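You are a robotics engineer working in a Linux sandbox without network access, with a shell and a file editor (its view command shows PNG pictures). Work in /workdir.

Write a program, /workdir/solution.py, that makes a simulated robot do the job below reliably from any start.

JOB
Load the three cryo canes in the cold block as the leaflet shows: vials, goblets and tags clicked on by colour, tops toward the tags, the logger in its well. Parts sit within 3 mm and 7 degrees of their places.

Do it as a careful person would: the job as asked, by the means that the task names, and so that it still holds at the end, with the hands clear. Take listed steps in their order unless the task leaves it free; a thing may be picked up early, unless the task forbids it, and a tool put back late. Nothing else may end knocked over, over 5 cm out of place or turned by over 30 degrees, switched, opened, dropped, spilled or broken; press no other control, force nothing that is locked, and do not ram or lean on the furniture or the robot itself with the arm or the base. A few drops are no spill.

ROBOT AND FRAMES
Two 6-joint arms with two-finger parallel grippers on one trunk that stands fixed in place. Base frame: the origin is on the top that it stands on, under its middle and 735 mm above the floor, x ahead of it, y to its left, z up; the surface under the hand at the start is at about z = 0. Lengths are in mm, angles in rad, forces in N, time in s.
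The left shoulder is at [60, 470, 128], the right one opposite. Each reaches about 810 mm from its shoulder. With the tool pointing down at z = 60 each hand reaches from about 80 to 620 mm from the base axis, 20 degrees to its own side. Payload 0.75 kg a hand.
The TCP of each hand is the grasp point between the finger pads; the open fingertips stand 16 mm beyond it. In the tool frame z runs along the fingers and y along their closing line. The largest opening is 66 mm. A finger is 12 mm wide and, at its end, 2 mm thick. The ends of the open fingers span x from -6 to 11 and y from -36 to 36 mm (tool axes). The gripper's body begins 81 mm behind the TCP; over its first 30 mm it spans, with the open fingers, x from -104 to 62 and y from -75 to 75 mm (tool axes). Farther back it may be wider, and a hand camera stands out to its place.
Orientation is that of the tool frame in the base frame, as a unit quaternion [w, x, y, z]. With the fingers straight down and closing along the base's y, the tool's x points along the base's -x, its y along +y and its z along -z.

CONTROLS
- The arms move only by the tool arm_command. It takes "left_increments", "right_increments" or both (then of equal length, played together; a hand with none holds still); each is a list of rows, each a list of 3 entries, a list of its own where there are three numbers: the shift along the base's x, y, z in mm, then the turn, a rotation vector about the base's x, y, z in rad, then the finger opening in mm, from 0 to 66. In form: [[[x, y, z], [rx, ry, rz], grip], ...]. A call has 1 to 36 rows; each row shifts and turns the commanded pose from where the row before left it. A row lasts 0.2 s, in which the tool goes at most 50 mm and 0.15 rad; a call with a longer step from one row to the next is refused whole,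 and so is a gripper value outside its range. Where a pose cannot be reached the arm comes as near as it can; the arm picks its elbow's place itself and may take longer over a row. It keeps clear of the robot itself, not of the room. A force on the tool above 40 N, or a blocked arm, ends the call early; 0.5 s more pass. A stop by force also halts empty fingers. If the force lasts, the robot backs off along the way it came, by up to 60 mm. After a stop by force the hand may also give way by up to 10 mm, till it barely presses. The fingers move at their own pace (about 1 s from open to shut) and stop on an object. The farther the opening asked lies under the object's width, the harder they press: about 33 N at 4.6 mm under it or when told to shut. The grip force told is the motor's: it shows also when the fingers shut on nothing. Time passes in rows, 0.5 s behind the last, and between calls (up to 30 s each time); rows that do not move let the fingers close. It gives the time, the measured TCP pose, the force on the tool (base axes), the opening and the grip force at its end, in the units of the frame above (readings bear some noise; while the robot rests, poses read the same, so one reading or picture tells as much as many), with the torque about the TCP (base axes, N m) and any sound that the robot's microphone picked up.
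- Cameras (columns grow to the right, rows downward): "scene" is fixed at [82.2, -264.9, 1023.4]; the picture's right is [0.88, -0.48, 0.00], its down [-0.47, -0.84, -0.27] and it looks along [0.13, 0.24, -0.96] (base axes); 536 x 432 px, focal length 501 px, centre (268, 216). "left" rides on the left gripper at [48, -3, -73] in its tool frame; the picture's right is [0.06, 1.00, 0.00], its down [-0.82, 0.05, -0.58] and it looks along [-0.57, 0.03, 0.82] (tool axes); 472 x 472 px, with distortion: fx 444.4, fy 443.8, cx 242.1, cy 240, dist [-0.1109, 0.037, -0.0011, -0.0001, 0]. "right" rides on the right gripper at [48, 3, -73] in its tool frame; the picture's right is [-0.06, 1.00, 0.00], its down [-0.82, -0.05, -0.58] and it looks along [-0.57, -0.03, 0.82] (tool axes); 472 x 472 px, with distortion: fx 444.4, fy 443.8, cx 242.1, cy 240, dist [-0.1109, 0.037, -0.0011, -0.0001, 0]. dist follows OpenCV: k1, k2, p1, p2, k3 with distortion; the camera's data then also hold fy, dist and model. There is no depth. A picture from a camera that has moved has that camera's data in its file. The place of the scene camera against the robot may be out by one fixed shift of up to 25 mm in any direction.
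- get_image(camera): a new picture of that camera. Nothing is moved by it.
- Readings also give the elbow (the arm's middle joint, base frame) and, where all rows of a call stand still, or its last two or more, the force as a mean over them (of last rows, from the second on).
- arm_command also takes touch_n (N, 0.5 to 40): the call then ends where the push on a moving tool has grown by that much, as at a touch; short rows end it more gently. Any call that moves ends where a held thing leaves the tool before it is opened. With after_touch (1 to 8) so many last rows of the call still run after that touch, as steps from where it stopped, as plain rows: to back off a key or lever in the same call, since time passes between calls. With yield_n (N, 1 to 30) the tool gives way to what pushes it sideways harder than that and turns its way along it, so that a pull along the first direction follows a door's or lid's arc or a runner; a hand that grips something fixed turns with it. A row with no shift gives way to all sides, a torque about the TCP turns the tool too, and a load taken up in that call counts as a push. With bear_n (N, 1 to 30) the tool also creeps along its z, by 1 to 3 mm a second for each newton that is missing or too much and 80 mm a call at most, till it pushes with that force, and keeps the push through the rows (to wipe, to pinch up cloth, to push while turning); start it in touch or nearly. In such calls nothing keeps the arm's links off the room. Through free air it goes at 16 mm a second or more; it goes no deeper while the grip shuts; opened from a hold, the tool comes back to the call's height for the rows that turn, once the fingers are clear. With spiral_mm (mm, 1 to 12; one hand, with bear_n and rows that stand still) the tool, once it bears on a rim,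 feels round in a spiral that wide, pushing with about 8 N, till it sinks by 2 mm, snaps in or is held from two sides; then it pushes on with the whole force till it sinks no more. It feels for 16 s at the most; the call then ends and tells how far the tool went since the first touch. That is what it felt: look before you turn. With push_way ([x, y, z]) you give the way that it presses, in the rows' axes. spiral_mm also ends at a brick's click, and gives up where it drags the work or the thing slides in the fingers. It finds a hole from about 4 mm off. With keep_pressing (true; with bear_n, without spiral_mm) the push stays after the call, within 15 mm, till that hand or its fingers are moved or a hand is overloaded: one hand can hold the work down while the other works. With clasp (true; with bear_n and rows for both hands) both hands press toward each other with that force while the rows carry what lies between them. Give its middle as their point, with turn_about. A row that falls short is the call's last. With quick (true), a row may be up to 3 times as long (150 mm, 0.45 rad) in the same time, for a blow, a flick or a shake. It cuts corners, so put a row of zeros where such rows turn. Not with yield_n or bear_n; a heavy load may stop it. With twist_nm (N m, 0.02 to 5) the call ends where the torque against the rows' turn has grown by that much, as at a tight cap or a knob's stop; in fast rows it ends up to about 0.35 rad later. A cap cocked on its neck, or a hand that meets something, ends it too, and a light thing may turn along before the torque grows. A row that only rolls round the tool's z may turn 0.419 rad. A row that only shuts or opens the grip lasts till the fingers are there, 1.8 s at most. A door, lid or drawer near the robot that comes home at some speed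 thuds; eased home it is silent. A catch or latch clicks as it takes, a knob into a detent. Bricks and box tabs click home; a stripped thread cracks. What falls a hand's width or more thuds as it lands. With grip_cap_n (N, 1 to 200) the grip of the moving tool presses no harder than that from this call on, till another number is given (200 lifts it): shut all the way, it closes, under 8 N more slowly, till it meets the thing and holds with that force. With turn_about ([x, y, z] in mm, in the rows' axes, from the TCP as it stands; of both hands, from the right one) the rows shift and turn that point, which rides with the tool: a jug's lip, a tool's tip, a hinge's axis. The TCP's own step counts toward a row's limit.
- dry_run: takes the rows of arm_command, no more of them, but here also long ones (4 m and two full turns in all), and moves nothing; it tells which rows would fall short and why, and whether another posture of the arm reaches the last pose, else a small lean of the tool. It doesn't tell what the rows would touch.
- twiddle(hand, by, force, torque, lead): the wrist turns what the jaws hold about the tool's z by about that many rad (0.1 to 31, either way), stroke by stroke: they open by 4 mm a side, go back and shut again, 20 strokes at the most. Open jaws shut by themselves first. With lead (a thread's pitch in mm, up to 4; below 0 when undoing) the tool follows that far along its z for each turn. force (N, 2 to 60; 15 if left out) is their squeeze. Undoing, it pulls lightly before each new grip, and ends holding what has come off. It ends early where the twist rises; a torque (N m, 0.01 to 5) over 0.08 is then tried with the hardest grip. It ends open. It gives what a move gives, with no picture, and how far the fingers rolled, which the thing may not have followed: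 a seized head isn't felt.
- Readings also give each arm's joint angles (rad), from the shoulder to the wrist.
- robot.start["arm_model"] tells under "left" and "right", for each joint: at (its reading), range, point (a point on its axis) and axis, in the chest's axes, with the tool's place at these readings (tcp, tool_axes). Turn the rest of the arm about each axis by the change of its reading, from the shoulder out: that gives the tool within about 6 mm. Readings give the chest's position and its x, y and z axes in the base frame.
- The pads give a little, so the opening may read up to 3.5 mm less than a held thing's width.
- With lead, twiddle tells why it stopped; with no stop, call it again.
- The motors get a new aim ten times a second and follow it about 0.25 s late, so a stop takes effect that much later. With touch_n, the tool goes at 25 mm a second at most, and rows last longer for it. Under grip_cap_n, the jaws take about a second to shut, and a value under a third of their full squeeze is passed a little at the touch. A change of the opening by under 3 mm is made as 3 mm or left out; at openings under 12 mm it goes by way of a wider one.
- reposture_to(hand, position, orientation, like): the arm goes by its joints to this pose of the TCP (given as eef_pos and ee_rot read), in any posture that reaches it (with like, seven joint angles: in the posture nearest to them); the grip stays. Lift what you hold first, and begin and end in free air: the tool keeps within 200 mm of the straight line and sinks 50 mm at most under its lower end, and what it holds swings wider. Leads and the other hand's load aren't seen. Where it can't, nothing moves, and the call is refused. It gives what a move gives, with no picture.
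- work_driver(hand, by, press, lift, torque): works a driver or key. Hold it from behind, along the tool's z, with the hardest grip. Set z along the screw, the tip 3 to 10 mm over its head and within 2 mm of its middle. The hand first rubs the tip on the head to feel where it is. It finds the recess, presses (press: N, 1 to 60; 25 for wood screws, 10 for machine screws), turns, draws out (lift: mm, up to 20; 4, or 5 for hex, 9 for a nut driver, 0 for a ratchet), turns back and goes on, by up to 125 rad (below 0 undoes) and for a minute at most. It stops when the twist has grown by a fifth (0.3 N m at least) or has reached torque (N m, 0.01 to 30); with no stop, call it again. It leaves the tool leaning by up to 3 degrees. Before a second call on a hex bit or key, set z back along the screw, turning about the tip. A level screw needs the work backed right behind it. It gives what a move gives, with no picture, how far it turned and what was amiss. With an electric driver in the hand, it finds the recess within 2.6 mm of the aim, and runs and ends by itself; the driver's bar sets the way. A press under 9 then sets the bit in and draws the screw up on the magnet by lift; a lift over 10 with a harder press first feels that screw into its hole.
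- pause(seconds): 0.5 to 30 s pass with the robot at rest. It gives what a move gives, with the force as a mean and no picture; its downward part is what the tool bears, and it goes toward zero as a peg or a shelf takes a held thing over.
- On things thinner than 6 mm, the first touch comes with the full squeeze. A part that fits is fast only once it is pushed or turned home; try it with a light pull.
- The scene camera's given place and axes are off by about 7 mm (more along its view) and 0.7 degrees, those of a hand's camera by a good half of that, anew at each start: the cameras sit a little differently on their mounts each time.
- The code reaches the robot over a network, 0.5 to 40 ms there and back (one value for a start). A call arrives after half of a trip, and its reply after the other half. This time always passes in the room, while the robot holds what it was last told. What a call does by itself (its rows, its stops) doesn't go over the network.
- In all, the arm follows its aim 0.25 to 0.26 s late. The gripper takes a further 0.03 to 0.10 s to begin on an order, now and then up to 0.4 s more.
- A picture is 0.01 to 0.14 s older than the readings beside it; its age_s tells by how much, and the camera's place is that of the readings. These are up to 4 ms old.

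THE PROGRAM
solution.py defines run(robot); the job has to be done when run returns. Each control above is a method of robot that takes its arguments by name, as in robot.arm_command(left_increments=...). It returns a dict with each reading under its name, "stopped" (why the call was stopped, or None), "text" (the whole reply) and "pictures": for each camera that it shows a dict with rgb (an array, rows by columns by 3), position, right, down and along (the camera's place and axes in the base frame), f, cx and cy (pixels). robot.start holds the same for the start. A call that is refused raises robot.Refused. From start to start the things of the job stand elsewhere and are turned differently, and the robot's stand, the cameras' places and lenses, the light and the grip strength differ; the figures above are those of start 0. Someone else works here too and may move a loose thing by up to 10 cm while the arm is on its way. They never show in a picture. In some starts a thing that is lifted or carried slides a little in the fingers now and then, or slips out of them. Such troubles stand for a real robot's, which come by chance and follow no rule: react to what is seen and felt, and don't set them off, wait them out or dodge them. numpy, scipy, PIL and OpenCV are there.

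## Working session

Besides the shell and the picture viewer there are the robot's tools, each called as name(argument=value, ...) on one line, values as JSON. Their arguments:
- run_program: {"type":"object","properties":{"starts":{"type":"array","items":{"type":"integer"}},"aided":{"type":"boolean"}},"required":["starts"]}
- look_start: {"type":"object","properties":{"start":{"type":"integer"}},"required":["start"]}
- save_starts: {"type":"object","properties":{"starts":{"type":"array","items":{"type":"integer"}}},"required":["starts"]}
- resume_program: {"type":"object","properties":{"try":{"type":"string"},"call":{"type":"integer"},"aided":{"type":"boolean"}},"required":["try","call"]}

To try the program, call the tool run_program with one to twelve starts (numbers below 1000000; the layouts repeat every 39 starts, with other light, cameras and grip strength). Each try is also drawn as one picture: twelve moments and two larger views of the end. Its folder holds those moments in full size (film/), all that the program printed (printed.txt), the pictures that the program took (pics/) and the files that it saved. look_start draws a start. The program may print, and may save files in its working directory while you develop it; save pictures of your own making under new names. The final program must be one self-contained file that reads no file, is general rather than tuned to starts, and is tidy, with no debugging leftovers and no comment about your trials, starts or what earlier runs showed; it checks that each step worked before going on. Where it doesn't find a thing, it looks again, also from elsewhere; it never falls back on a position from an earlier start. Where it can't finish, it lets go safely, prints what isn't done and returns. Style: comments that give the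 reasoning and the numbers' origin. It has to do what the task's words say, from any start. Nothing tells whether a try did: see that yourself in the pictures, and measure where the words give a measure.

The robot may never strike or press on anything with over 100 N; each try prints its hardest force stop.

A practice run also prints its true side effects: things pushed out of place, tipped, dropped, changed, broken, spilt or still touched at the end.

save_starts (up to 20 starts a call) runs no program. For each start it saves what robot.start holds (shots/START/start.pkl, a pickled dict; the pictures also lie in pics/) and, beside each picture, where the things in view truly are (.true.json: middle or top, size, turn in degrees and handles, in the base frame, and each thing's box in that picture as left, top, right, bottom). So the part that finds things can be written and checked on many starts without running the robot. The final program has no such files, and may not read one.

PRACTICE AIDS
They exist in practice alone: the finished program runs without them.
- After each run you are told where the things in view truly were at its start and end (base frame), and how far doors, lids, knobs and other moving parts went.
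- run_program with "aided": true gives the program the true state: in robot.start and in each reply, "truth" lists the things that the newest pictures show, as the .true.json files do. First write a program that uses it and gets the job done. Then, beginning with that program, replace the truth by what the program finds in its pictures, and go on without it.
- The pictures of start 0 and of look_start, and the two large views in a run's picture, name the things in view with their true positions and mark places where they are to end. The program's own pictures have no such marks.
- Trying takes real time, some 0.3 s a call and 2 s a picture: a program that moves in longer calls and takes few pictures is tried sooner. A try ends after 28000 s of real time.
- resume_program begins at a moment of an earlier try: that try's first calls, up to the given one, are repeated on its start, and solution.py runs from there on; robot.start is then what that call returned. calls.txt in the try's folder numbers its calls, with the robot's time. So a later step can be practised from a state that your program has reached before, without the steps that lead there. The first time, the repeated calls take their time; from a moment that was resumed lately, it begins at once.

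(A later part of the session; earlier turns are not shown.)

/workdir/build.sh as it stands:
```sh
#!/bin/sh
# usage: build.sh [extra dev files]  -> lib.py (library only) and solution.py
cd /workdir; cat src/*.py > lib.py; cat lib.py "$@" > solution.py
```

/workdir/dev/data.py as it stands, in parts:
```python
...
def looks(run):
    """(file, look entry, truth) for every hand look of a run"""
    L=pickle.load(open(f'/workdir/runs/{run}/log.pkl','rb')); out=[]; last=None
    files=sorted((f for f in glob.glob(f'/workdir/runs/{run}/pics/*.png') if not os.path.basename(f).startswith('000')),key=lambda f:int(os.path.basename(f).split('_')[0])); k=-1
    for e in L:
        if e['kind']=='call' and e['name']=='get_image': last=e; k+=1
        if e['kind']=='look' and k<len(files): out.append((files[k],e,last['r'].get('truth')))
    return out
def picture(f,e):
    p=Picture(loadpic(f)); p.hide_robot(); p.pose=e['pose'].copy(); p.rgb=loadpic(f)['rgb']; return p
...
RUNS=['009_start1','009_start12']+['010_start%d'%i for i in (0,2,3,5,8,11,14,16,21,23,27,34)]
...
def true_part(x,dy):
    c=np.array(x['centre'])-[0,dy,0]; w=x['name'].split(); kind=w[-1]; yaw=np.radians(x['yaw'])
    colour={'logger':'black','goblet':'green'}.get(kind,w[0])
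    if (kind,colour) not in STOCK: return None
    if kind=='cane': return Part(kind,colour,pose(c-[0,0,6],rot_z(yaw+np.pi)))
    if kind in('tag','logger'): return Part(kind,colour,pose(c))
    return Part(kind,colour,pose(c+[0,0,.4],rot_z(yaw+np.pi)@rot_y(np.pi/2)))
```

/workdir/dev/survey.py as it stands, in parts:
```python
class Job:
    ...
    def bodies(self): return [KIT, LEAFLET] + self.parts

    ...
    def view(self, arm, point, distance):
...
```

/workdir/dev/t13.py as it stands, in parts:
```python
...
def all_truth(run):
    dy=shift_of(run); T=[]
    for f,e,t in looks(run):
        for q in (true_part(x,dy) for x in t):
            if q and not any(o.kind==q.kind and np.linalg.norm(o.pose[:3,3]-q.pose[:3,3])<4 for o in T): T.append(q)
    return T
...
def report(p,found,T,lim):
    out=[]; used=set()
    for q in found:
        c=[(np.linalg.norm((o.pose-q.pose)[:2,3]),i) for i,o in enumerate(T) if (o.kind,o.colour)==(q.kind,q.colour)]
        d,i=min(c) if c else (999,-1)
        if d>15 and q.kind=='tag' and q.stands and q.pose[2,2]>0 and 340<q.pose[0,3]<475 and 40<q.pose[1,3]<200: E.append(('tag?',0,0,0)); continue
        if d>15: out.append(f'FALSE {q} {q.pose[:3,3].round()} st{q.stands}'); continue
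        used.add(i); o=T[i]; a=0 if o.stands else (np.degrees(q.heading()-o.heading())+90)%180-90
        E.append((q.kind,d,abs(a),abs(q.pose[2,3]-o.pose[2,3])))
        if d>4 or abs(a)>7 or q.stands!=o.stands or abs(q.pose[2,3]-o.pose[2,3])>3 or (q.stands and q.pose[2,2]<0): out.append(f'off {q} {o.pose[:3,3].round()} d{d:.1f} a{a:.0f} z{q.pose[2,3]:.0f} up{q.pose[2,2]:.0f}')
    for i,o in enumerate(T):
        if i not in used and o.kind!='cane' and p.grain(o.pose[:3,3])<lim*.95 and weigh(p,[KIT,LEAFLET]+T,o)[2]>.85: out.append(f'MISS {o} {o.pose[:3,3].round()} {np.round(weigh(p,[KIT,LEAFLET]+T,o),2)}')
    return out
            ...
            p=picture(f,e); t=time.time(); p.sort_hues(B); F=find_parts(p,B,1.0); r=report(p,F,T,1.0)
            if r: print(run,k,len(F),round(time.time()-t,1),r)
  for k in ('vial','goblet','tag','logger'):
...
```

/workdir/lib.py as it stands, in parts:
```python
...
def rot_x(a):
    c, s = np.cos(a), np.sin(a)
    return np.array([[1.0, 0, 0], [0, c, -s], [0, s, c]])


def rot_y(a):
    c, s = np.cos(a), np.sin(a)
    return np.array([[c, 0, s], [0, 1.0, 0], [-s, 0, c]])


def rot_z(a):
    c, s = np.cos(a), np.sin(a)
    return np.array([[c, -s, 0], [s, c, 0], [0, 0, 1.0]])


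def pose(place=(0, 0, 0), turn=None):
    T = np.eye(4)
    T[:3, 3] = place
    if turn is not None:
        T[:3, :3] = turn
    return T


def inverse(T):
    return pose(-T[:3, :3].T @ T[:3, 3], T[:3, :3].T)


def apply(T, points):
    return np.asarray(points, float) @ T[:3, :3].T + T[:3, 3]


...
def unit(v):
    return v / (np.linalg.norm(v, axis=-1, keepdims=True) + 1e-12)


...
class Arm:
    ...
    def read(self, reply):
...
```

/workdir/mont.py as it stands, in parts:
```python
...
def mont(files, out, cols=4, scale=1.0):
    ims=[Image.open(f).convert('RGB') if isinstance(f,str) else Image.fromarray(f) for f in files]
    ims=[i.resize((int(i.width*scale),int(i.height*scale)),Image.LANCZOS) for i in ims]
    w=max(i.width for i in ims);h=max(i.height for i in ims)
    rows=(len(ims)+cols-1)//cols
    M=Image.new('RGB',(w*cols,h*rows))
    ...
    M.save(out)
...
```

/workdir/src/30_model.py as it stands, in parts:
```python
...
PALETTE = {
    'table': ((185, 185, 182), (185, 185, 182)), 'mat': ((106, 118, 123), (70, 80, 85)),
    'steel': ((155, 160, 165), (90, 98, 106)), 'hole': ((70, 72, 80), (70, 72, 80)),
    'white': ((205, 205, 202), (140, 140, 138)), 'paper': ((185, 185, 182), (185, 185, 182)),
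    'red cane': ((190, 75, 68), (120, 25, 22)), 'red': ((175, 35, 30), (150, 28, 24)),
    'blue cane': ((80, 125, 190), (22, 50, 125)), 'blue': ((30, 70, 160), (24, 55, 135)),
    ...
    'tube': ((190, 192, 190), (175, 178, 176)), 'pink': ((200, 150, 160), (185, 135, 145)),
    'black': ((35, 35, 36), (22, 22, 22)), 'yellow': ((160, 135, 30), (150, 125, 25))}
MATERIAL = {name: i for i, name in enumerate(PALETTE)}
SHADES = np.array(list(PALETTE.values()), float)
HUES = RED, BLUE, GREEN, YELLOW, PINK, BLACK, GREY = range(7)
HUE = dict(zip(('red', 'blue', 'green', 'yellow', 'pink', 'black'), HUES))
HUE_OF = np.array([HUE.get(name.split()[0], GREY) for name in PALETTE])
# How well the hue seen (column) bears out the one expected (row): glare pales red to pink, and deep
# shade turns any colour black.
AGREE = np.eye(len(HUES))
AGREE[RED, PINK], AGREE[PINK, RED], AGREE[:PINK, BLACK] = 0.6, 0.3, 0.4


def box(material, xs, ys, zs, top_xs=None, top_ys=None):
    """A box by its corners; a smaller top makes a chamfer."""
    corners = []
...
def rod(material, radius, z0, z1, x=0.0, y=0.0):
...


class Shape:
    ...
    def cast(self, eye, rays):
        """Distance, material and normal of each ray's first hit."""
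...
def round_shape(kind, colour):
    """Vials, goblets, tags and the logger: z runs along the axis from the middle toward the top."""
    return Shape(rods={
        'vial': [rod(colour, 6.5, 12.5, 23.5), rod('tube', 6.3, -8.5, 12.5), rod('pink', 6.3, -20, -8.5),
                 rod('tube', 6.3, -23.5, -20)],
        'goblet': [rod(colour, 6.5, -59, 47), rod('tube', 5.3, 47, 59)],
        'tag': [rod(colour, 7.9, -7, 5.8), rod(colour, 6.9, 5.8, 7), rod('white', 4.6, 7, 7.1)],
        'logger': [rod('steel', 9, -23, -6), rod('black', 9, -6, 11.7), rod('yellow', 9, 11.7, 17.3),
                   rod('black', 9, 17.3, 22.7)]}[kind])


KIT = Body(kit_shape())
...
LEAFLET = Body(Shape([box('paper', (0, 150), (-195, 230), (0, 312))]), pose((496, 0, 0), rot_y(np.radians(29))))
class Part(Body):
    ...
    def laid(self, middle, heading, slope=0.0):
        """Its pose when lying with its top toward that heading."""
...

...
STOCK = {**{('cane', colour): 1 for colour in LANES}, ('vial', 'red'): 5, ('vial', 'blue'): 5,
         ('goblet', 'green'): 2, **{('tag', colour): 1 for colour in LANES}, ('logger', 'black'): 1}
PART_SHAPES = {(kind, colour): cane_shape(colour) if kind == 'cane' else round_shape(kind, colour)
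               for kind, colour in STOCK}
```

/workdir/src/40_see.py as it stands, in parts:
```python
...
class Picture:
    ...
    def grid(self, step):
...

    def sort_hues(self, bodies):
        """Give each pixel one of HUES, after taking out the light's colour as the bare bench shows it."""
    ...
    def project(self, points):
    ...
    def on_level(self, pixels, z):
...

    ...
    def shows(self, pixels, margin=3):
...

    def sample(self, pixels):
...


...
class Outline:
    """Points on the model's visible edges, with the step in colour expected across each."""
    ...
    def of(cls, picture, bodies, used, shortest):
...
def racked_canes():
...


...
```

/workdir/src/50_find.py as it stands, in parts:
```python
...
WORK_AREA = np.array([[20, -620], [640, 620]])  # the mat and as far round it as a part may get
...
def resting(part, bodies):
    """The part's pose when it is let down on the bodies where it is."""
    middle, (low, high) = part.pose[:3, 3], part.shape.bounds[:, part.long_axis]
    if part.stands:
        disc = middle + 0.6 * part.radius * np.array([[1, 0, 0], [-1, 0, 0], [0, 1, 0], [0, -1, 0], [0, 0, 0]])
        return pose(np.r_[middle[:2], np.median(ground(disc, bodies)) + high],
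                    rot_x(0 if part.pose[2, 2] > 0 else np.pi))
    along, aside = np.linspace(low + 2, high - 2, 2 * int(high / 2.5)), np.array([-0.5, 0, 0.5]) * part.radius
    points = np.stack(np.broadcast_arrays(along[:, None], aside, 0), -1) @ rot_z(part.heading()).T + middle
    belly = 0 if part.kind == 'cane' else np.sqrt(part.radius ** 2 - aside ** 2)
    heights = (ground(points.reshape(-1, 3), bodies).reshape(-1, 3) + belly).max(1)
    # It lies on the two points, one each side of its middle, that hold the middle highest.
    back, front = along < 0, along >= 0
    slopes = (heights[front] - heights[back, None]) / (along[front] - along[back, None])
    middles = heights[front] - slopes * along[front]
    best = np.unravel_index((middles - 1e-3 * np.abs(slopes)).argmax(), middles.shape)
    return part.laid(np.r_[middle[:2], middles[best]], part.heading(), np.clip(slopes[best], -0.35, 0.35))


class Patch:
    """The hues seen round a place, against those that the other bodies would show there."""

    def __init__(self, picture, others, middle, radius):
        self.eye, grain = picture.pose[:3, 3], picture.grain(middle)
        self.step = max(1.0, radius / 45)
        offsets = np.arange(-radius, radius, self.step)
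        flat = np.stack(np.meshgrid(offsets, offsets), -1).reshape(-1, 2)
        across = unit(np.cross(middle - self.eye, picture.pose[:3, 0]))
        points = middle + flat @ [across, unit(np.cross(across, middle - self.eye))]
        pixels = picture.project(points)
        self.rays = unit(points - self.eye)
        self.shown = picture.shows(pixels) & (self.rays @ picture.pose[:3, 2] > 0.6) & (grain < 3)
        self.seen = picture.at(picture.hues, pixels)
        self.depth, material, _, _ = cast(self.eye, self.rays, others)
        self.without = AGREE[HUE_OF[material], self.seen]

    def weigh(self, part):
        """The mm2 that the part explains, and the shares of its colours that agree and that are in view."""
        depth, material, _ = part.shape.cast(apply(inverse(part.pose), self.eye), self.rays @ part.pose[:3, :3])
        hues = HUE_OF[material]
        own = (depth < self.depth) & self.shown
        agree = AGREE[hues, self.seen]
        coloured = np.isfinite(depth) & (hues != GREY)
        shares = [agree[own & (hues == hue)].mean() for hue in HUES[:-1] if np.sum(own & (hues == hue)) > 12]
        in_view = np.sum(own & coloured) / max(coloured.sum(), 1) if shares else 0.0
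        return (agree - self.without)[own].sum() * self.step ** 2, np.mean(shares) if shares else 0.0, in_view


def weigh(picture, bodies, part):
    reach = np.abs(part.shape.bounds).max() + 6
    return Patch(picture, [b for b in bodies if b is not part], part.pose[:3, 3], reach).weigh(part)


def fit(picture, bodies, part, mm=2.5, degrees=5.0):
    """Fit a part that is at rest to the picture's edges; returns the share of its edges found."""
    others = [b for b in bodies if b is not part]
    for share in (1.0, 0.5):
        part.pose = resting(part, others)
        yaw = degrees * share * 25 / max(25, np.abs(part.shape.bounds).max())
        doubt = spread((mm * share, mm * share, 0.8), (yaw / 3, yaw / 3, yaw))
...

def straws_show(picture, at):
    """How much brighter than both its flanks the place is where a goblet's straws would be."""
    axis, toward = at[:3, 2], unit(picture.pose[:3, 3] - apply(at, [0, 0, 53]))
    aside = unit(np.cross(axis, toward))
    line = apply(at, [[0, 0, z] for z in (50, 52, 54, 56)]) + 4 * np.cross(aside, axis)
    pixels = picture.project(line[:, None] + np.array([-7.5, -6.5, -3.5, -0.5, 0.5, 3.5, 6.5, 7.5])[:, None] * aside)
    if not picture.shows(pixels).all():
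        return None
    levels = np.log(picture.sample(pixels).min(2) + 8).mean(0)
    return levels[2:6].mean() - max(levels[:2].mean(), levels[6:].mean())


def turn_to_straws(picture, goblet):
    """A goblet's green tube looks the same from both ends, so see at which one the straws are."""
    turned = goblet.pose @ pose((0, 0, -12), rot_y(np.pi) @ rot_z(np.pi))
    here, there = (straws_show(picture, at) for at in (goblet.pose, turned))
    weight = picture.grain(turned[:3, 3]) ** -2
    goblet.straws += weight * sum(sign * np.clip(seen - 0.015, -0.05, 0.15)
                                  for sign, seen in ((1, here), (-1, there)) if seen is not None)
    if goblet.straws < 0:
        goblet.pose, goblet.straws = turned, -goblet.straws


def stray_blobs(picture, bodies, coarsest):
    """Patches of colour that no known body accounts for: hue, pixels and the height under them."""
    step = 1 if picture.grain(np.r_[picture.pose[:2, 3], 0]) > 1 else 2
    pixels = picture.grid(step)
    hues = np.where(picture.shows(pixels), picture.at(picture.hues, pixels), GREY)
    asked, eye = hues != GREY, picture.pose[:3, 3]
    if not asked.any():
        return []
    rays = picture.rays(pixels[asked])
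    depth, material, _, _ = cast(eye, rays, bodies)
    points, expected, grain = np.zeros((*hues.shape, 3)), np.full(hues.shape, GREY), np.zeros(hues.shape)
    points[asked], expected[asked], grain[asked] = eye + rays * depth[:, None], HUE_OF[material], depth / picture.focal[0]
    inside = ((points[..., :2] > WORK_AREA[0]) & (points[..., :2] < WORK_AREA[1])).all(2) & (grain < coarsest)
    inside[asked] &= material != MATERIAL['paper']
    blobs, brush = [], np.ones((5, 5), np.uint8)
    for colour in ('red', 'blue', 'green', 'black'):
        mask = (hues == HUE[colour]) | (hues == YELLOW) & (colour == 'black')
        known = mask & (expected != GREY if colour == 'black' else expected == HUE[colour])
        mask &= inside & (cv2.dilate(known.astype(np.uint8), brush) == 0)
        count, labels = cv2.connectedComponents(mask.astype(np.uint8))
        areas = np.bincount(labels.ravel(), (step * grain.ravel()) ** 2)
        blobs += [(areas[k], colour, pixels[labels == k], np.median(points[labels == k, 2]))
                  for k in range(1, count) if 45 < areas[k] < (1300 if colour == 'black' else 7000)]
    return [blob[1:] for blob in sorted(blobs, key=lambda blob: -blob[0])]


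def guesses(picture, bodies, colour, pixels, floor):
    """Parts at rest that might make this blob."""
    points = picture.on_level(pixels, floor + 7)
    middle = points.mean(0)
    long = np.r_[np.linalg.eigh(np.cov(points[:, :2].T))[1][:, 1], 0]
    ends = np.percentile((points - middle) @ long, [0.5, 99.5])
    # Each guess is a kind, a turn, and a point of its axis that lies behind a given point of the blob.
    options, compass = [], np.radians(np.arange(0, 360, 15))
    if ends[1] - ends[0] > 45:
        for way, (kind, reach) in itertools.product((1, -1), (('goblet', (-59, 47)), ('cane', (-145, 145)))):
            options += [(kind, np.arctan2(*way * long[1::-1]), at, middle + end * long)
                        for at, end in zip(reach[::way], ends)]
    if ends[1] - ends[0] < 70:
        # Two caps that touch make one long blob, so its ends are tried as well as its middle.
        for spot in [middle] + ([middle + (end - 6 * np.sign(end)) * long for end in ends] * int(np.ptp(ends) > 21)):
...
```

View /workdir/v/a.png

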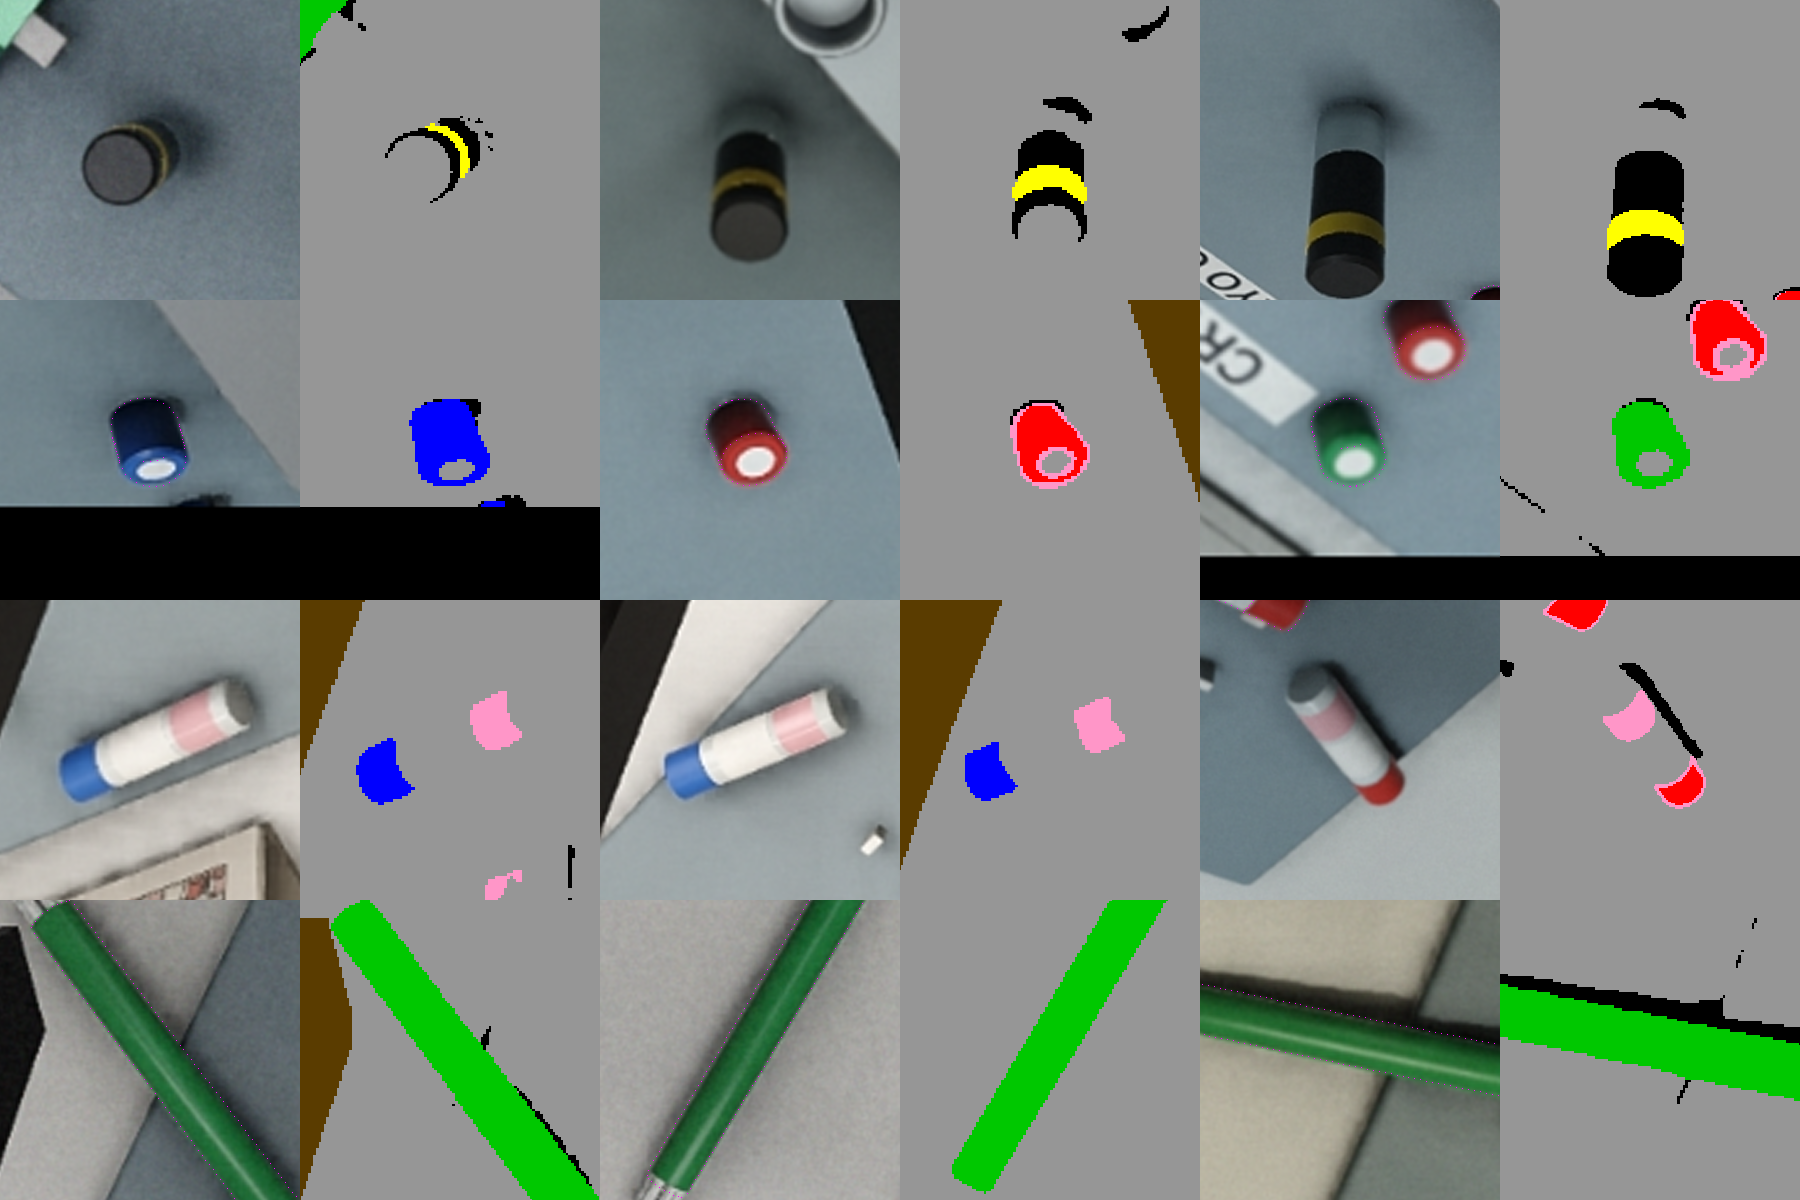

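```bash
cd /workdir && export OMP_NUM_THREADS=1 OPENBLAS_NUM_THREADS=1 && python - <<'EOF'
s=open('src/30_model.py').read()
s=s.replace("""    'black': ((35, 35, 36), (22, 22, 22)),""","""    'lid': ((60, 60, 62), (60, 60, 62)), 'black': ((35, 35, 36), (22, 22, 22)),""").replace("(22, 22, 22)), 'yellow'","(22, 22, 22)),\n    'yellow'")
s=s.replace("rod('black', 9, 17.3, 22.7)]","rod('black', 9, 17.3, 22.4), rod('lid', 8.6, 22.4, 23)]")
s=s.replace("""HUE_OF = np.array([HUE.get(name.split()[0], GREY) for name in PALETTE])
# How well the hue seen (column) bears out the one expected (row): glare pales red to pink, and deep
# shade turns any colour black.
AGREE = np.eye(len(HUES))
AGREE[RED, PINK], AGREE[PINK, RED], AGREE[:PINK, BLACK] = 0.6, 0.3, 0.4
""","""HUE_OF = np.array([HUE.get(name.split()[0], GREY) for name in PALETTE])
# How well each hue bears out each material: glare pales red to pink, blur leaves a pink fringe
# round red, and deep shade turns anything black.
AGREE = np.eye(len(HUES))[HUE_OF]
AGREE[:, BLACK] = np.maximum(AGREE[:, BLACK], 0.5)
AGREE[HUE_OF == RED, PINK] = 0.7
AGREE[MATERIAL['pink'], [RED, BLACK]] = 0.3, 0.0
AGREE[MATERIAL['white'], PINK], AGREE[MATERIAL['lid'], BLACK] = 0.7, 1.0
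""")
open('src/30_model.py','w').write(s)
s=open('src/50_find.py').read()
a=s.index("class Patch:"); b=s.index("def weigh(picture")
s=s[:a]+'''class Patch:
    """The hues seen round a place, against those that the other bodies would show there."""

    def __init__(self, picture, others, middle, radius):
        self.picture, self.eye = picture, picture.pose[:3, 3]
        self.step = max(1.0, radius / 45)
        offsets = np.arange(-radius, radius, self.step)
        flat = np.stack(np.meshgrid(offsets, offsets), -1).reshape(-1, 2)
        across = unit(np.cross(middle - self.eye, picture.pose[:3, 0]))
        points = middle + flat @ [across, unit(np.cross(across, middle - self.eye))]
        self.pixels, self.rays = picture.project(points), unit(points - self.eye)
        self.shown = picture.shows(self.pixels) & (self.rays @ picture.pose[:3, 2] > 0.6)
        self.seen = picture.at(picture.hues, self.pixels)
        self.depth, material, _, _ = cast(self.eye, self.rays, others)
        self.without = AGREE[material, self.seen]

    def draw(self, part):
        """Where the part lies in the patch, where it would be seen, and its material there."""
        depth, material, _ = part.shape.cast(apply(inverse(part.pose), self.eye), self.rays @ part.pose[:3, :3])
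        return np.isfinite(depth), (depth < self.depth) & self.shown, material

    def centre_on(self, part, hue, pixel):
        """Shift the part, level, till what it shows of that hue has its middle at the pixel."""
        _, seen, material = self.draw(part)
        seen &= HUE_OF[material] == hue
        if seen.any():
            aim, now = self.picture.on_level([pixel, self.pixels[seen].mean(0)], part.pose[2, 3])
            part.pose[:3, 3] += aim - now

    def weigh(self, part):
        """The mm2 that the part explains, how well its worst hue agrees, and how much of it is in view."""
        covered, seen, material = self.draw(part)
        agree, hues = AGREE[material, self.seen], HUE_OF[material]
        shares = [agree[seen & (hues == hue)].mean() for hue in HUES[:-1] if np.sum(seen & (hues == hue)) > 15]
        if not shares:
            return 0.0, 0.0, 0.0
        coloured = covered & (hues != GREY)
        return (agree - self.without)[seen].sum() * self.step ** 2, min(shares), seen[coloured].mean()


'''+s[b:]
a=s.index("def straws_show"); b=s.index("def turn_to_straws")
s=s[:a]+'''def straws_show(picture, at):
    """How much the place where a goblet's straws would be is streaked, and brighter than its flanks."""
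    axis, toward = at[:3, 2], unit(picture.pose[:3, 3] - apply(at, [0, 0, 53]))
    aside = unit(np.cross(axis, toward))
    line = apply(at, [[0, 0, z] for z in (51, 52.5, 54, 55.5, 57)]) + 4 * np.cross(aside, axis)
    pixels = picture.project(line[:, None] + np.arange(-7.5, 7.6, 0.5)[:, None] * aside)
    if not picture.shows(pixels).all():
        return None
    levels = np.median(np.log(picture.sample(pixels).min(2) + 8), axis=0)
    streaks = np.abs(levels[:-6] + levels[6:] - 2 * levels[3:-3]).mean()
    return streaks, levels[8:-8].mean() - max(levels[:3].mean(), levels[-3:].mean())


'''+s[b:]
a=s.index("    goblet.straws += weight"); b=s.index("    if goblet.straws < 0")
s=s[:a]+'''    goblet.straws += weight * sum(sign * np.clip(seen[0] + 0.3 * max(seen[1], 0) - 0.04, -0.04, 0.12)
                                  for sign, seen in ((1, here), (-1, there)) if seen is not None)
'''+s[b:]
a=s.index("def stray_blobs")
s=s[:a]+'''def stray_blobs(picture, bodies, coarsest):
    """Patches of colour that no known body accounts for: hue, pixels and the height under them."""
    step = 1 if picture.grain(np.r_[picture.pose[:2, 3], 0]) > 0.6 else 2
    pixels, eye = picture.grid(step), picture.pose[:3, 3]
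    hues = np.where(picture.shows(pixels), picture.at(picture.hues, pixels), GREY)
    asked = hues < PINK
    if not asked.any():
        return []
    rays = picture.rays(pixels[asked])
    depth, material, _, _ = cast(eye, rays, bodies)
    points, expected, grain = np.zeros((*hues.shape, 3)), np.full(hues.shape, GREY), np.zeros(hues.shape)
    points[asked], expected[asked] = eye + rays * depth[:, None], HUE_OF[material]
    grain[asked] = depth / picture.focal[0]
    inside = ((points[..., :2] > WORK_AREA[0]) & (points[..., :2] < WORK_AREA[1])).all(2) & (grain < coarsest)
    inside[asked] &= material != MATERIAL['paper']
    blobs = []
    for hue in HUES[:PINK]:
        known = cv2.dilate(((hues == hue) & (expected == hue)).astype(np.uint8), np.ones((7, 7), np.uint8))
        count, labels = cv2.connectedComponents(((hues == hue) & inside & (known == 0)).astype(np.uint8))
        areas = np.bincount(labels.ravel(), (step * grain.ravel()) ** 2)
        blobs += [(areas[k], hue, pixels[labels == k], np.median(points[labels == k, 2]))
                  for k in range(1, count) if (15 if hue == YELLOW else 45) < areas[k] < 7000]
    return [blob[1:] for blob in sorted(blobs, key=lambda blob: -blob[0])]


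def guesses(picture, hue, pixels, floor):
    """Parts on that floor that might make this blob, each with the pixel to centre it on, if any."""
    points = picture.on_level(pixels, floor + 7)
    middle = points.mean(0)
    long = np.r_[np.linalg.eigh(np.cov(points[:, :2].T))[1][:, 1], 0]
    ends = np.percentile((points - middle) @ long, [0.5, 99.5])
    # Each option is a kind, a turn, and a point of its axis that lies at a given pixel.
    options = []
    if np.ptp(ends) > 40:
        # Only one end of a long thing may be in view, so each end is tried.
        for way, (kind, reach) in itertools.product((1, -1), (('goblet', (-60, 48)), ('cane', (-145, 145)))):
            options += [(kind, np.arctan2(*way * long[1::-1]), at, picture.project(middle + end * long))
                        for at, end in zip(reach[::way], ends)]
    if np.ptp(ends) < 70:
        # Two caps that touch make one long blob, so its ends are tried as well as its middle.
        spots = [middle + (end - 6 * np.sign(end)) * long for end in ends if np.ptp(ends) > 24 and hue != YELLOW]
        for pixel in [pixels.mean(0)] + [picture.project(spot) for spot in spots]:
            options += [(kind, heading, at, pixel) for kind, at, step in (('vial', 18, 12), ('tag', 0, 20), ('logger', 14, 15))
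                        for heading in np.radians(np.arange(0, 360, step))]
            options += [('tag', rot_x(0), 0, pixel), ('tag', rot_x(np.pi), 0, pixel), ('logger', rot_x(0), 14, pixel)]
    for kind, turn, at, pixel in options:
        colour = list(HUE)[hue]
        if (kind, colour) in STOCK:
            part = Part(kind, colour, np.eye(4))
            if np.isscalar(turn):
                part.pose = part.laid((0, 0, floor + (kind != 'cane') * part.radius), turn)
            else:
                part.pose = pose((0, 0, floor + part.shape.bounds[1, 2]), turn)
            anchor = part.pose[:3, 3] + at * part.pose[:3, part.long_axis]
            part.pose[:3, 3] += picture.on_level(pixel, anchor[2])[0] - anchor
            yield part, None if kind in ('goblet', 'cane') else pixel


def find_parts(picture, bodies, coarsest):
    """The parts that the picture shows and that are not yet among the bodies."""
    found = []
    for hue, pixels, floor in stray_blobs(picture, bodies, coarsest):
        known, patches, stances = bodies + found, {}, {}
        middle = picture.on_level(pixels, floor + 12).mean(0)
        area = len(pixels) * (np.diff(np.unique(pixels[:, 0])).min(initial=2) * picture.grain(middle)) ** 2
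        # A small blob that is cut off by the fingers or the border could be part of anything.
        cut = not picture.shows(pixels[:, None] + [[3, 0], [-3, 0], [0, 3], [0, -3]]).all()
        for part, pixel in guesses(picture, hue, pixels, floor):
            reach = {'cane': 260, 'goblet': 110, 'tag': 24}.get(part.kind, 52)
            if reach not in patches:
                patches[reach] = Patch(picture, known, middle, reach)
            if pixel is not None:
                patches[reach].centre_on(part, hue, pixel)
            stance = part.kind, round(part.pose[2, 2]), part.kind == 'cane' and part.heading() > 0
            stances.setdefault(stance, []).append((patches[reach].weigh(part)[0], part))
        ranked = sorted((max(tries, key=lambda t: t[0]) for tries in stances.values()), key=lambda t: -t[0])
        merits = {}
        for gain, part in ranked[:3]:
            if gain > max(25, 0.6 * ranked[0][0]) and not (cut and part.kind == 'tag'):
                edges = fit(picture, known, part, 3.0, 8.0)
                gain, agree, in_view = weigh(picture, known, part)
                enough = in_view > {'cane': 0.25, 'goblet': 0.45}.get(part.kind, 0.7) and gain > max(40, 0.35 * area)
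                if enough and agree > 0.5 and edges > 0.3:
                    fallen = part.kind in ('tag', 'logger') and part.pose[2, 2] < 0.7
                    merits[part] = gain * (3 + edges) * (0.93 if fallen else 1)
        if merits:
            found.append(max(merits, key=merits.get))
    return found
'''
open('src/50_find.py','w').write(s)
for f in ('src/30_model.py','dev/data.py'):
    s=open(f).read().replace("('logger', 'black')","('logger', 'yellow')").replace("'logger':'black'","'logger':'yellow'"); open(f,'w').write(s)
s=open('dev/t13.py').read()
s=s.replace("if r: print(run,k,len(F),round(time.time()-t,1),r)","if r: print(run[9:],k,*r)")
open('dev/t13.py','w').write(s)
EOF
./build.sh; cd dev; (python t13.py hand 0 4 > /tmp/a.txt 2>&1 &  python t13.py hand 7 11 > /tmp/b.txt 2>&1; wait); cat /tmp/a.txt /tmp/b.txt | cut -c1-200 | head -70
```

```text
1 3 off green goblet [ 397. -315.   14.] d11.2 a0 z14 up0
1 16 FALSE blue tag [384. 198.  16.] stFalse
1 21 FALSE red tag [311. 252.  16.] stFalse
12 2 FALSE green cane [ 502. -305.    7.] stFalse MISS green goblet [ 424. -343.   14.] [1233.07    0.99    0.91]
12 14 FALSE red tag [355. 335.  16.] stFalse
12 15 FALSE blue tag [270. 236.  16.] stFalse
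12 19 off red vial [404. 410.  12.] d4.2 a0 z10 up0 FALSE red tag [311. 252.  16.] stFalse
12 20 FALSE red tag [311. 252.  16.] stFalse MISS red vial [404. 410.  12.] [98.7   0.51  0.97]
0 12 FALSE blue tag [437. 247.  16.] stFalse
0 14 FALSE blue tag [314. 335.  16.] stFalse
0 16 FALSE blue tag [374. 222.  16.] stFalse
2 1 FALSE green cane [ 457. -424.    5.] stFalse
2 3 FALSE green cane [ 461. -423.    5.] stFalse MISS green goblet [ 403. -357.   14.] [1339.48    0.99    1.  ]
2 12 FALSE blue tag [354. 215.  16.] stFalse
2 13 FALSE red tag [314. 255.  16.] stFalse
2 21 FALSE red tag [410. 397.  15.] stTrue off red vial [356. 315.  14.] d3.8 a-6 z18 up-0 MISS red vial [407. 408.  12.] [101.     0.49   0.97]
2 22 off red vial [356. 315.  14.] d4.6 a-7 z18 up-0 MISS red vial [407. 408.  12.] [88.    0.48  0.97]
vial 132 [0.48 0.35 0.13 0.88 1.02 0.83]
goblet 15 [1.92 0.27 0.13 5.12 1.88 0.73]
logger 7 [0.28 0.   0.08 0.62 0.   0.23]
11 0 off green goblet [ 397. -315.   14.] d10.1 a-0 z14 up-0
11 1 FALSE green cane [ 156. -316.    7.] stFalse
11 2 FALSE green cane [ 157. -314.    7.] stFalse
11 3 FALSE green cane [ 484. -314.    8.] stFalse
11 5 FALSE blue vial [376. 175.  15.] stFalse
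11 12 FALSE blue tag [356. 219.  16.] stFalse
11 15 off red vial [356. 315.  14.] d2.2 a-5 z17 up-0
11 16 off blue vial [356. 235.  14.] d3.0 a4 z18 up-0
11 21 off red vial [356. 315.  14.] d4.2 a-7 z18 up-0
11 22 off red vial [356. 315.  14.] d3.9 a-6 z18 up-0
14 21 FALSE red tag [311. 252.  16.] stFalse FALSE blue tag [325. 348.  16.] stFalse
14 22 FALSE red tag [311. 252.  16.] stFalse
16 16 off blue vial [356. 235.  14.] d3.1 a5 z18 up-0
16 21 FALSE red tag [311. 252.  16.] stFalse
16 22 FALSE red tag [311. 252.  16.] stFalse
21 21 FALSE red tag [311. 252.  16.] stFalse off red vial [356. 315.  14.] d4.0 a-6 z18 up-0
21 22 FALSE red tag [316. 250.  15.] stTrue off red vial [356. 315.  14.] d3.9 a-6 z18 up-0
vial 144 [0.48 0.41 0.1  1.9  1.93 1.39]
goblet 16 [2.15 0.3  0.08 4.46 1.64 0.67]
logger 13 [0.48 0.   0.2  0.79 0.   0.28]
```

```bash
cd /workdir && export OMP_NUM_THREADS=1 OPENBLAS_NUM_THREADS=1 && python - <<'EOF'
s=open('src/50_find.py').read()
s=s.replace("np.array([-0.5, 0, 0.5]) * part.radius","np.array([-0.3, 0, 0.3]) * part.radius")
a=s.index("def guesses")
s=s[:a]+'''def guesses(picture, bodies, hue, pixels, floor):
    """Parts at rest that might make this blob, each with the pixel to centre it on, if any."""
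    points, colour = picture.on_level(pixels, floor + 7), list(HUE)[hue]
    middle = points.mean(0)
    long = np.r_[np.linalg.eigh(np.cov(points[:, :2].T))[1][:, 1], 0]
    ends = np.percentile((points - middle) @ long, [0.5, 99.5])
    # Each option is a kind, a turn, and a point of its axis that lies at a given pixel.
    options = []
    if np.ptp(ends) > 40:
        # Only one end of a long thing may be in view, so each end is tried.
        for way, (kind, reach) in itertools.product((1, -1), (('goblet', (-60, 48)), ('cane', (-145, 145)))):
            options += [(kind, np.arctan2(*way * long[1::-1]), at, picture.project(middle + end * long))
                        for at, end in zip(reach[::way], ends)]
    if np.ptp(ends) < 70:
        # Two caps that touch make one long blob, so its ends are tried as well as its middle.
        spots = [middle + (end - 6 * np.sign(end)) * long for end in ends if np.ptp(ends) > 26 and hue != YELLOW]
        for pixel in [pixels.mean(0)] + [picture.project(spot) for spot in spots]:
            for kind, at, step in (('vial', 18, 12), ('tag', 0, 20), ('logger', 14, 15)):
                options += [(kind, heading, at, pixel) for heading in np.radians(np.arange(0, 360, step))]
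            options += [('tag', rot_x(0), 0, pixel), ('tag', rot_x(np.pi), 0, pixel), ('logger', rot_x(0), 14, pixel)]
    for kind, turn, at, pixel in options:
        if (kind, colour) not in STOCK or kind == 'cane' and any(b.shape is PART_SHAPES[kind, colour] for b in bodies):
            continue
        part = Part(kind, colour, np.eye(4))
        part.pose = part.laid((0, 0, floor + 7), turn) if np.isscalar(turn) else pose((0, 0, floor + 7), turn)
        for settled in (False, True):
            if settled:
                part.pose = resting(part, bodies)
            anchor = part.pose[:3, 3] + at * part.pose[:3, part.long_axis]
            part.pose[:3, 3] += picture.on_level(pixel, anchor[2])[0] - anchor
        yield part, None if kind in ('goblet', 'cane') else pixel


def find_parts(picture, bodies, coarsest):
    """The parts that the picture shows and that are not yet among the bodies."""
    found = []
    for hue, pixels, floor in stray_blobs(picture, bodies, coarsest):
        known, patches, stances = bodies + found, {}, {}
        middle = picture.on_level(pixels, floor + 12).mean(0)
        for part, pixel in guesses(picture, known, hue, pixels, floor):
            reach = {'cane': 260, 'goblet': 110, 'tag': 24}.get(part.kind, 48)
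            if reach not in patches:
                patches[reach] = Patch(picture, known, middle, reach)
            if pixel is not None:
                patches[reach].centre_on(part, hue, pixel)
            stance = part.kind, round(part.pose[2, 2]), part.kind == 'cane' and part.heading() > 0
            stances.setdefault(stance, []).append((patches[reach].weigh(part)[0], part))
        ranked = sorted((max(tries, key=lambda t: t[0]) for tries in stances.values()), key=lambda t: -t[0])
        # A small blob that is cut off by the fingers or the border could be part of anything.
        cut = not picture.shows(pixels[:, None] + [[4, 0], [-4, 0], [0, 4], [0, -4]]).all()
        verdicts = []
        for gain, part in ranked[:4]:
            if gain > max(25, 0.5 * ranked[0][0]):
                edges = fit(picture, known, part, 3.0, 8.0)
                gain, agree, in_view = weigh(picture, known, part)
                sure = (in_view > {'cane': 0.4, 'goblet': 0.45}.get(part.kind, 0.7) and gain > 40 and agree > 0.5
                        and edges > 0.3 and not (cut and part.kind == 'tag'))
                # Blur widens every blob, which favours the fatter guess; the unusual must do better.
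                unusual = part.kind == 'cane' or part.kind in ('tag', 'logger') and part.pose[2, 2] < 0.7
                verdicts.append((gain * (1 + edges) * (0.8 if unusual else 1), sure, part))
        if verdicts:
            _, sure, part = max(verdicts, key=lambda verdict: verdict[0])
            found += [part] * bool(sure)
    return found
'''
open('src/50_find.py','w').write(s)
s=open('dev/t13.py').read()
s=s.replace("E.append((q.kind,d,abs(a),abs(q.pose[2,3]-o.pose[2,3])))","E.append((q.kind,d,abs(a),abs(q.pose[2,3]-o.pose[2,3]),(q.pose[:3,3]-o.pose[:3,3])@q.pose[:3,2]))").replace("('tag?',0,0,0)","('tag?',0,0,0,0)")
open('dev/t13.py','w').write(s)
EOF
./build.sh; cd dev; (python t13.py hand 0 7 > /tmp/a.txt 2>&1 &  python t13.py hand 7 14 > /tmp/b.txt 2>&1; wait); cat /tmp/a.txt /tmp/b.txt | cut -c1-200 | head -70
```

```text
1 3 off green goblet [ 397. -315.   14.] d11.2 a0 z14 up0
2 1 off green goblet [ 403. -357.   14.] d11.7 a0 z14 up-0
3 3 off green goblet [ 397. -315.   14.] d11.8 a0 z15 up0
3 5 MISS blue tag [349. 163.  15.] [211.     0.97   0.92]
3 9 MISS blue tag [349. 163.  15.] [192.     0.89   1.  ]
3 10 MISS red tag [396. 101.  15.] [182.8    0.85   0.98]
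3 11 MISS blue tag [349. 163.  15.] [134.     0.85   1.  ]
vial 246 [0.46 0.36 0.1  0.16 0.86 0.85 0.66 0.62]
goblet 33 [ 2.1   0.14  0.03 -1.75 11.44  1.08  0.49 11.44]
tag 11 [ 0.3   0.    0.09 -0.01  1.38  0.    0.18  0.11]
logger 17 [ 0.34  0.    0.15 -0.15  0.76  0.    0.31  0.01]
11 0 off green goblet [ 397. -315.   14.] d10.1 a-0 z14 up-0
11 3 off green goblet [ 397. -315.   14.] d11.4 a0 z14 up-0
23 4 FALSE blue tag [425. 173.  15.] stTrue MISS logger [ 356. -127.   31.] [122.     0.86   1.  ]
23 21 MISS red vial [487. 314.  13.] [71.1   0.29  0.98]
23 22 MISS red vial [487. 314.  13.] [64.5   0.26  0.98]
27 4 MISS logger [ 387. -119.   31.] [123.5    0.32   1.  ]
27 15 off blue vial [152. 346.  11.] d1.4 a-4 z6 up0
vial 251 [0.46 0.4  0.11 0.19 0.86 1.04 0.64 0.65]
goblet 32 [ 2.45  0.21  0.04 -2.35  6.59  1.61  0.9   4.98]
logger 16 [ 0.41  0.    0.17 -0.17  0.76  0.    0.27 -0.06]
```

```bash
cd /workdir/dev && export OMP_NUM_THREADS=1 OPENBLAS_NUM_THREADS=1 && cat > t16.py <<'EOF'
from t13 import *
ims=[];S=[]
for run in RUNS:
    T=[q for q in all_truth(run) if q.kind=='goblet']
    for k,(f,e,_) in enumerate(looks(run)[:4]):
        B=[KIT,LEAFLET]+racked_canes(); p=picture(f,e); p.sort_hues(B)
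        for q in find_parts(p,B,1.0):
            if q.kind!='goblet': continue
            o=min(T,key=lambda o:np.linalg.norm(o.pose[:3,3]-q.pose[:3,3])); off=(q.pose[:3,3]-o.pose[:3,3])@q.pose[:3,2]
            turned=q.pose@pose((0,0,-12),rot_y(np.pi)@rot_z(np.pi)); a,b=straws_show(p,q.pose),straws_show(p,turned)
            S.append(f"{off:.0f} z{apply(q.pose,[0,0,53])[2]:.0f} "+' / '.join('-' if v is None else '%.2f %.2f'%v for v in (a,b)))
            if len(ims)<12 and a and b:
                for z in (50,-58):
                    c=apply(q.pose,[0,0,z]); u=p.project(c); s=150/(20/p.grain(c)); M=np.array([[s,0,150-s*u[0]],[0,s,150-s*u[1]]])
                    im=cv2.warpAffine(p.rgb,M,(300,300),flags=cv2.INTER_CUBIC); ol=Outline.of(p,[KIT,q],[q],0)
                    for v in (p.project(ol.points)-u)*s+150: cv2.circle(im,(int(v[0]),int(v[1])),1,(255,0,255),-1)
                    ims.append(im)
print(' | '.join(S)); mont(ims,'/workdir/v/a.png',6)
EOF
python t16.py
```

```text
-2 z14 0.29 0.67 / 0.01 -0.02 | -2 z14 0.27 0.23 / - | -2 z14 0.26 0.06 / 0.00 -0.01 | 11 z14 0.05 -0.38 / - | 1 z14 0.32 0.15 / 0.02 -0.04 | 1 z6 - / 0.03 -0.22 | 1 z6 - / 0.02 -0.10 | 1 z14 - / 0.03 -0.02 | -1 z6 0.24 0.15 / 0.02 -0.00 | 0 z14 - / 0.02 -0.10 | -2 z14 0.33 0.69 / 0.02 0.01 | 0 z14 - / 0.02 -0.11 | 1 z7 - / 0.02 -0.21 | 12 z14 0.18 -0.09 / - | 0 z14 0.25 -0.04 / 0.19 0.07 | -2 z7 0.19 0.21 / - | 1 z14 - / - | 0 z6 0.23 0.00 / 0.01 -0.03 | -2 z14 0.43 0.64 / 0.01 -0.05 | -4 z14 0.64 0.97 / - | -4 z14 0.41 0.48 / - | -2 z14 0.36 0.34 / - | 12 z15 0.09 -0.43 / - | -2 z14 0.33 0.53 / - | -2 z14 0.14 0.10 / 0.01 -0.03 | -4 z14 0.50 0.80 / - | 0 z18 0.18 -0.07 / 0.02 -0.05 | -4 z14 0.37 0.45 / - | -2 z14 0.32 0.39 / - | 0 z14 - / 0.03 -0.08 | -2 z14 0.48 0.73 / 0.02 -0.02 | 1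 z14 - / - | -3 z14 0.36 0.33 / - | 10 z14 0.07 -0.43 / - | -2 z14 0.28 0.61 / - | -2 z14 0.34 0.68 / 0.01 -0.06 | -4 z14 0.46 0.86 / - | -3 z14 0.33 0.43 / - | -2 z14 0.27 0.38 / - | 11 z14 0.06 -0.41 / - | -2 z6 - / 0.01 -0.02 | -2 z14 0.34 0.55 / 0.01 -0.01 | -3 z6 0.26 0.14 / 0.00 -0.01 | -2 z6 0.19 0.16 / 0.01 -0.01 | 0 z14 - / 0.01 -0.08 | 1 z14 - / 0.02 -0.17 | -3 z20 0.52 0.62 / - | -3 z21 0.45 0.47 / 0.01 -0.02 | 0 z14 0.43 0.44 / 0.01 -0.05 | -2 z7 0.30 0.08 / 0.02 -0.04 | 1 z7 0.15 0.14 / 0.03 0.00 | 0 z6 0.21 0.02 / 0.01 -0.03 | -2 z14 0.26 0.58 / - | -3 z22 0.14 -0.03 / - | -4 z14 0.44 0.89 / - | -2 z14 0.13 -0.04 / 0.02 -0.17 | -4 z14 0.31 0.48 / - | -3 z14 0.27 0.34 / - | 1 z14 - / - | -3 z14 0.20 0.10 / 0.19 0.06 | -2 z14 0.36 0.10 / 0.24 0.19 | -3 z14 0.19 0.12 / - | -48 z15 0.12 -0.06 / 0.03 -0.03 | -7 z15 0.33 -0.35 / 0.01 -0.00 | 2 z6 - / 0.02 -0.01 | -0 z7 0.30 0.21 / 0.01 -0.03 | -2 z14 0.30 0.35 / 0.01 -0.03 | -0 z7 0.37 -0.08 / 0.01 -0.02
```

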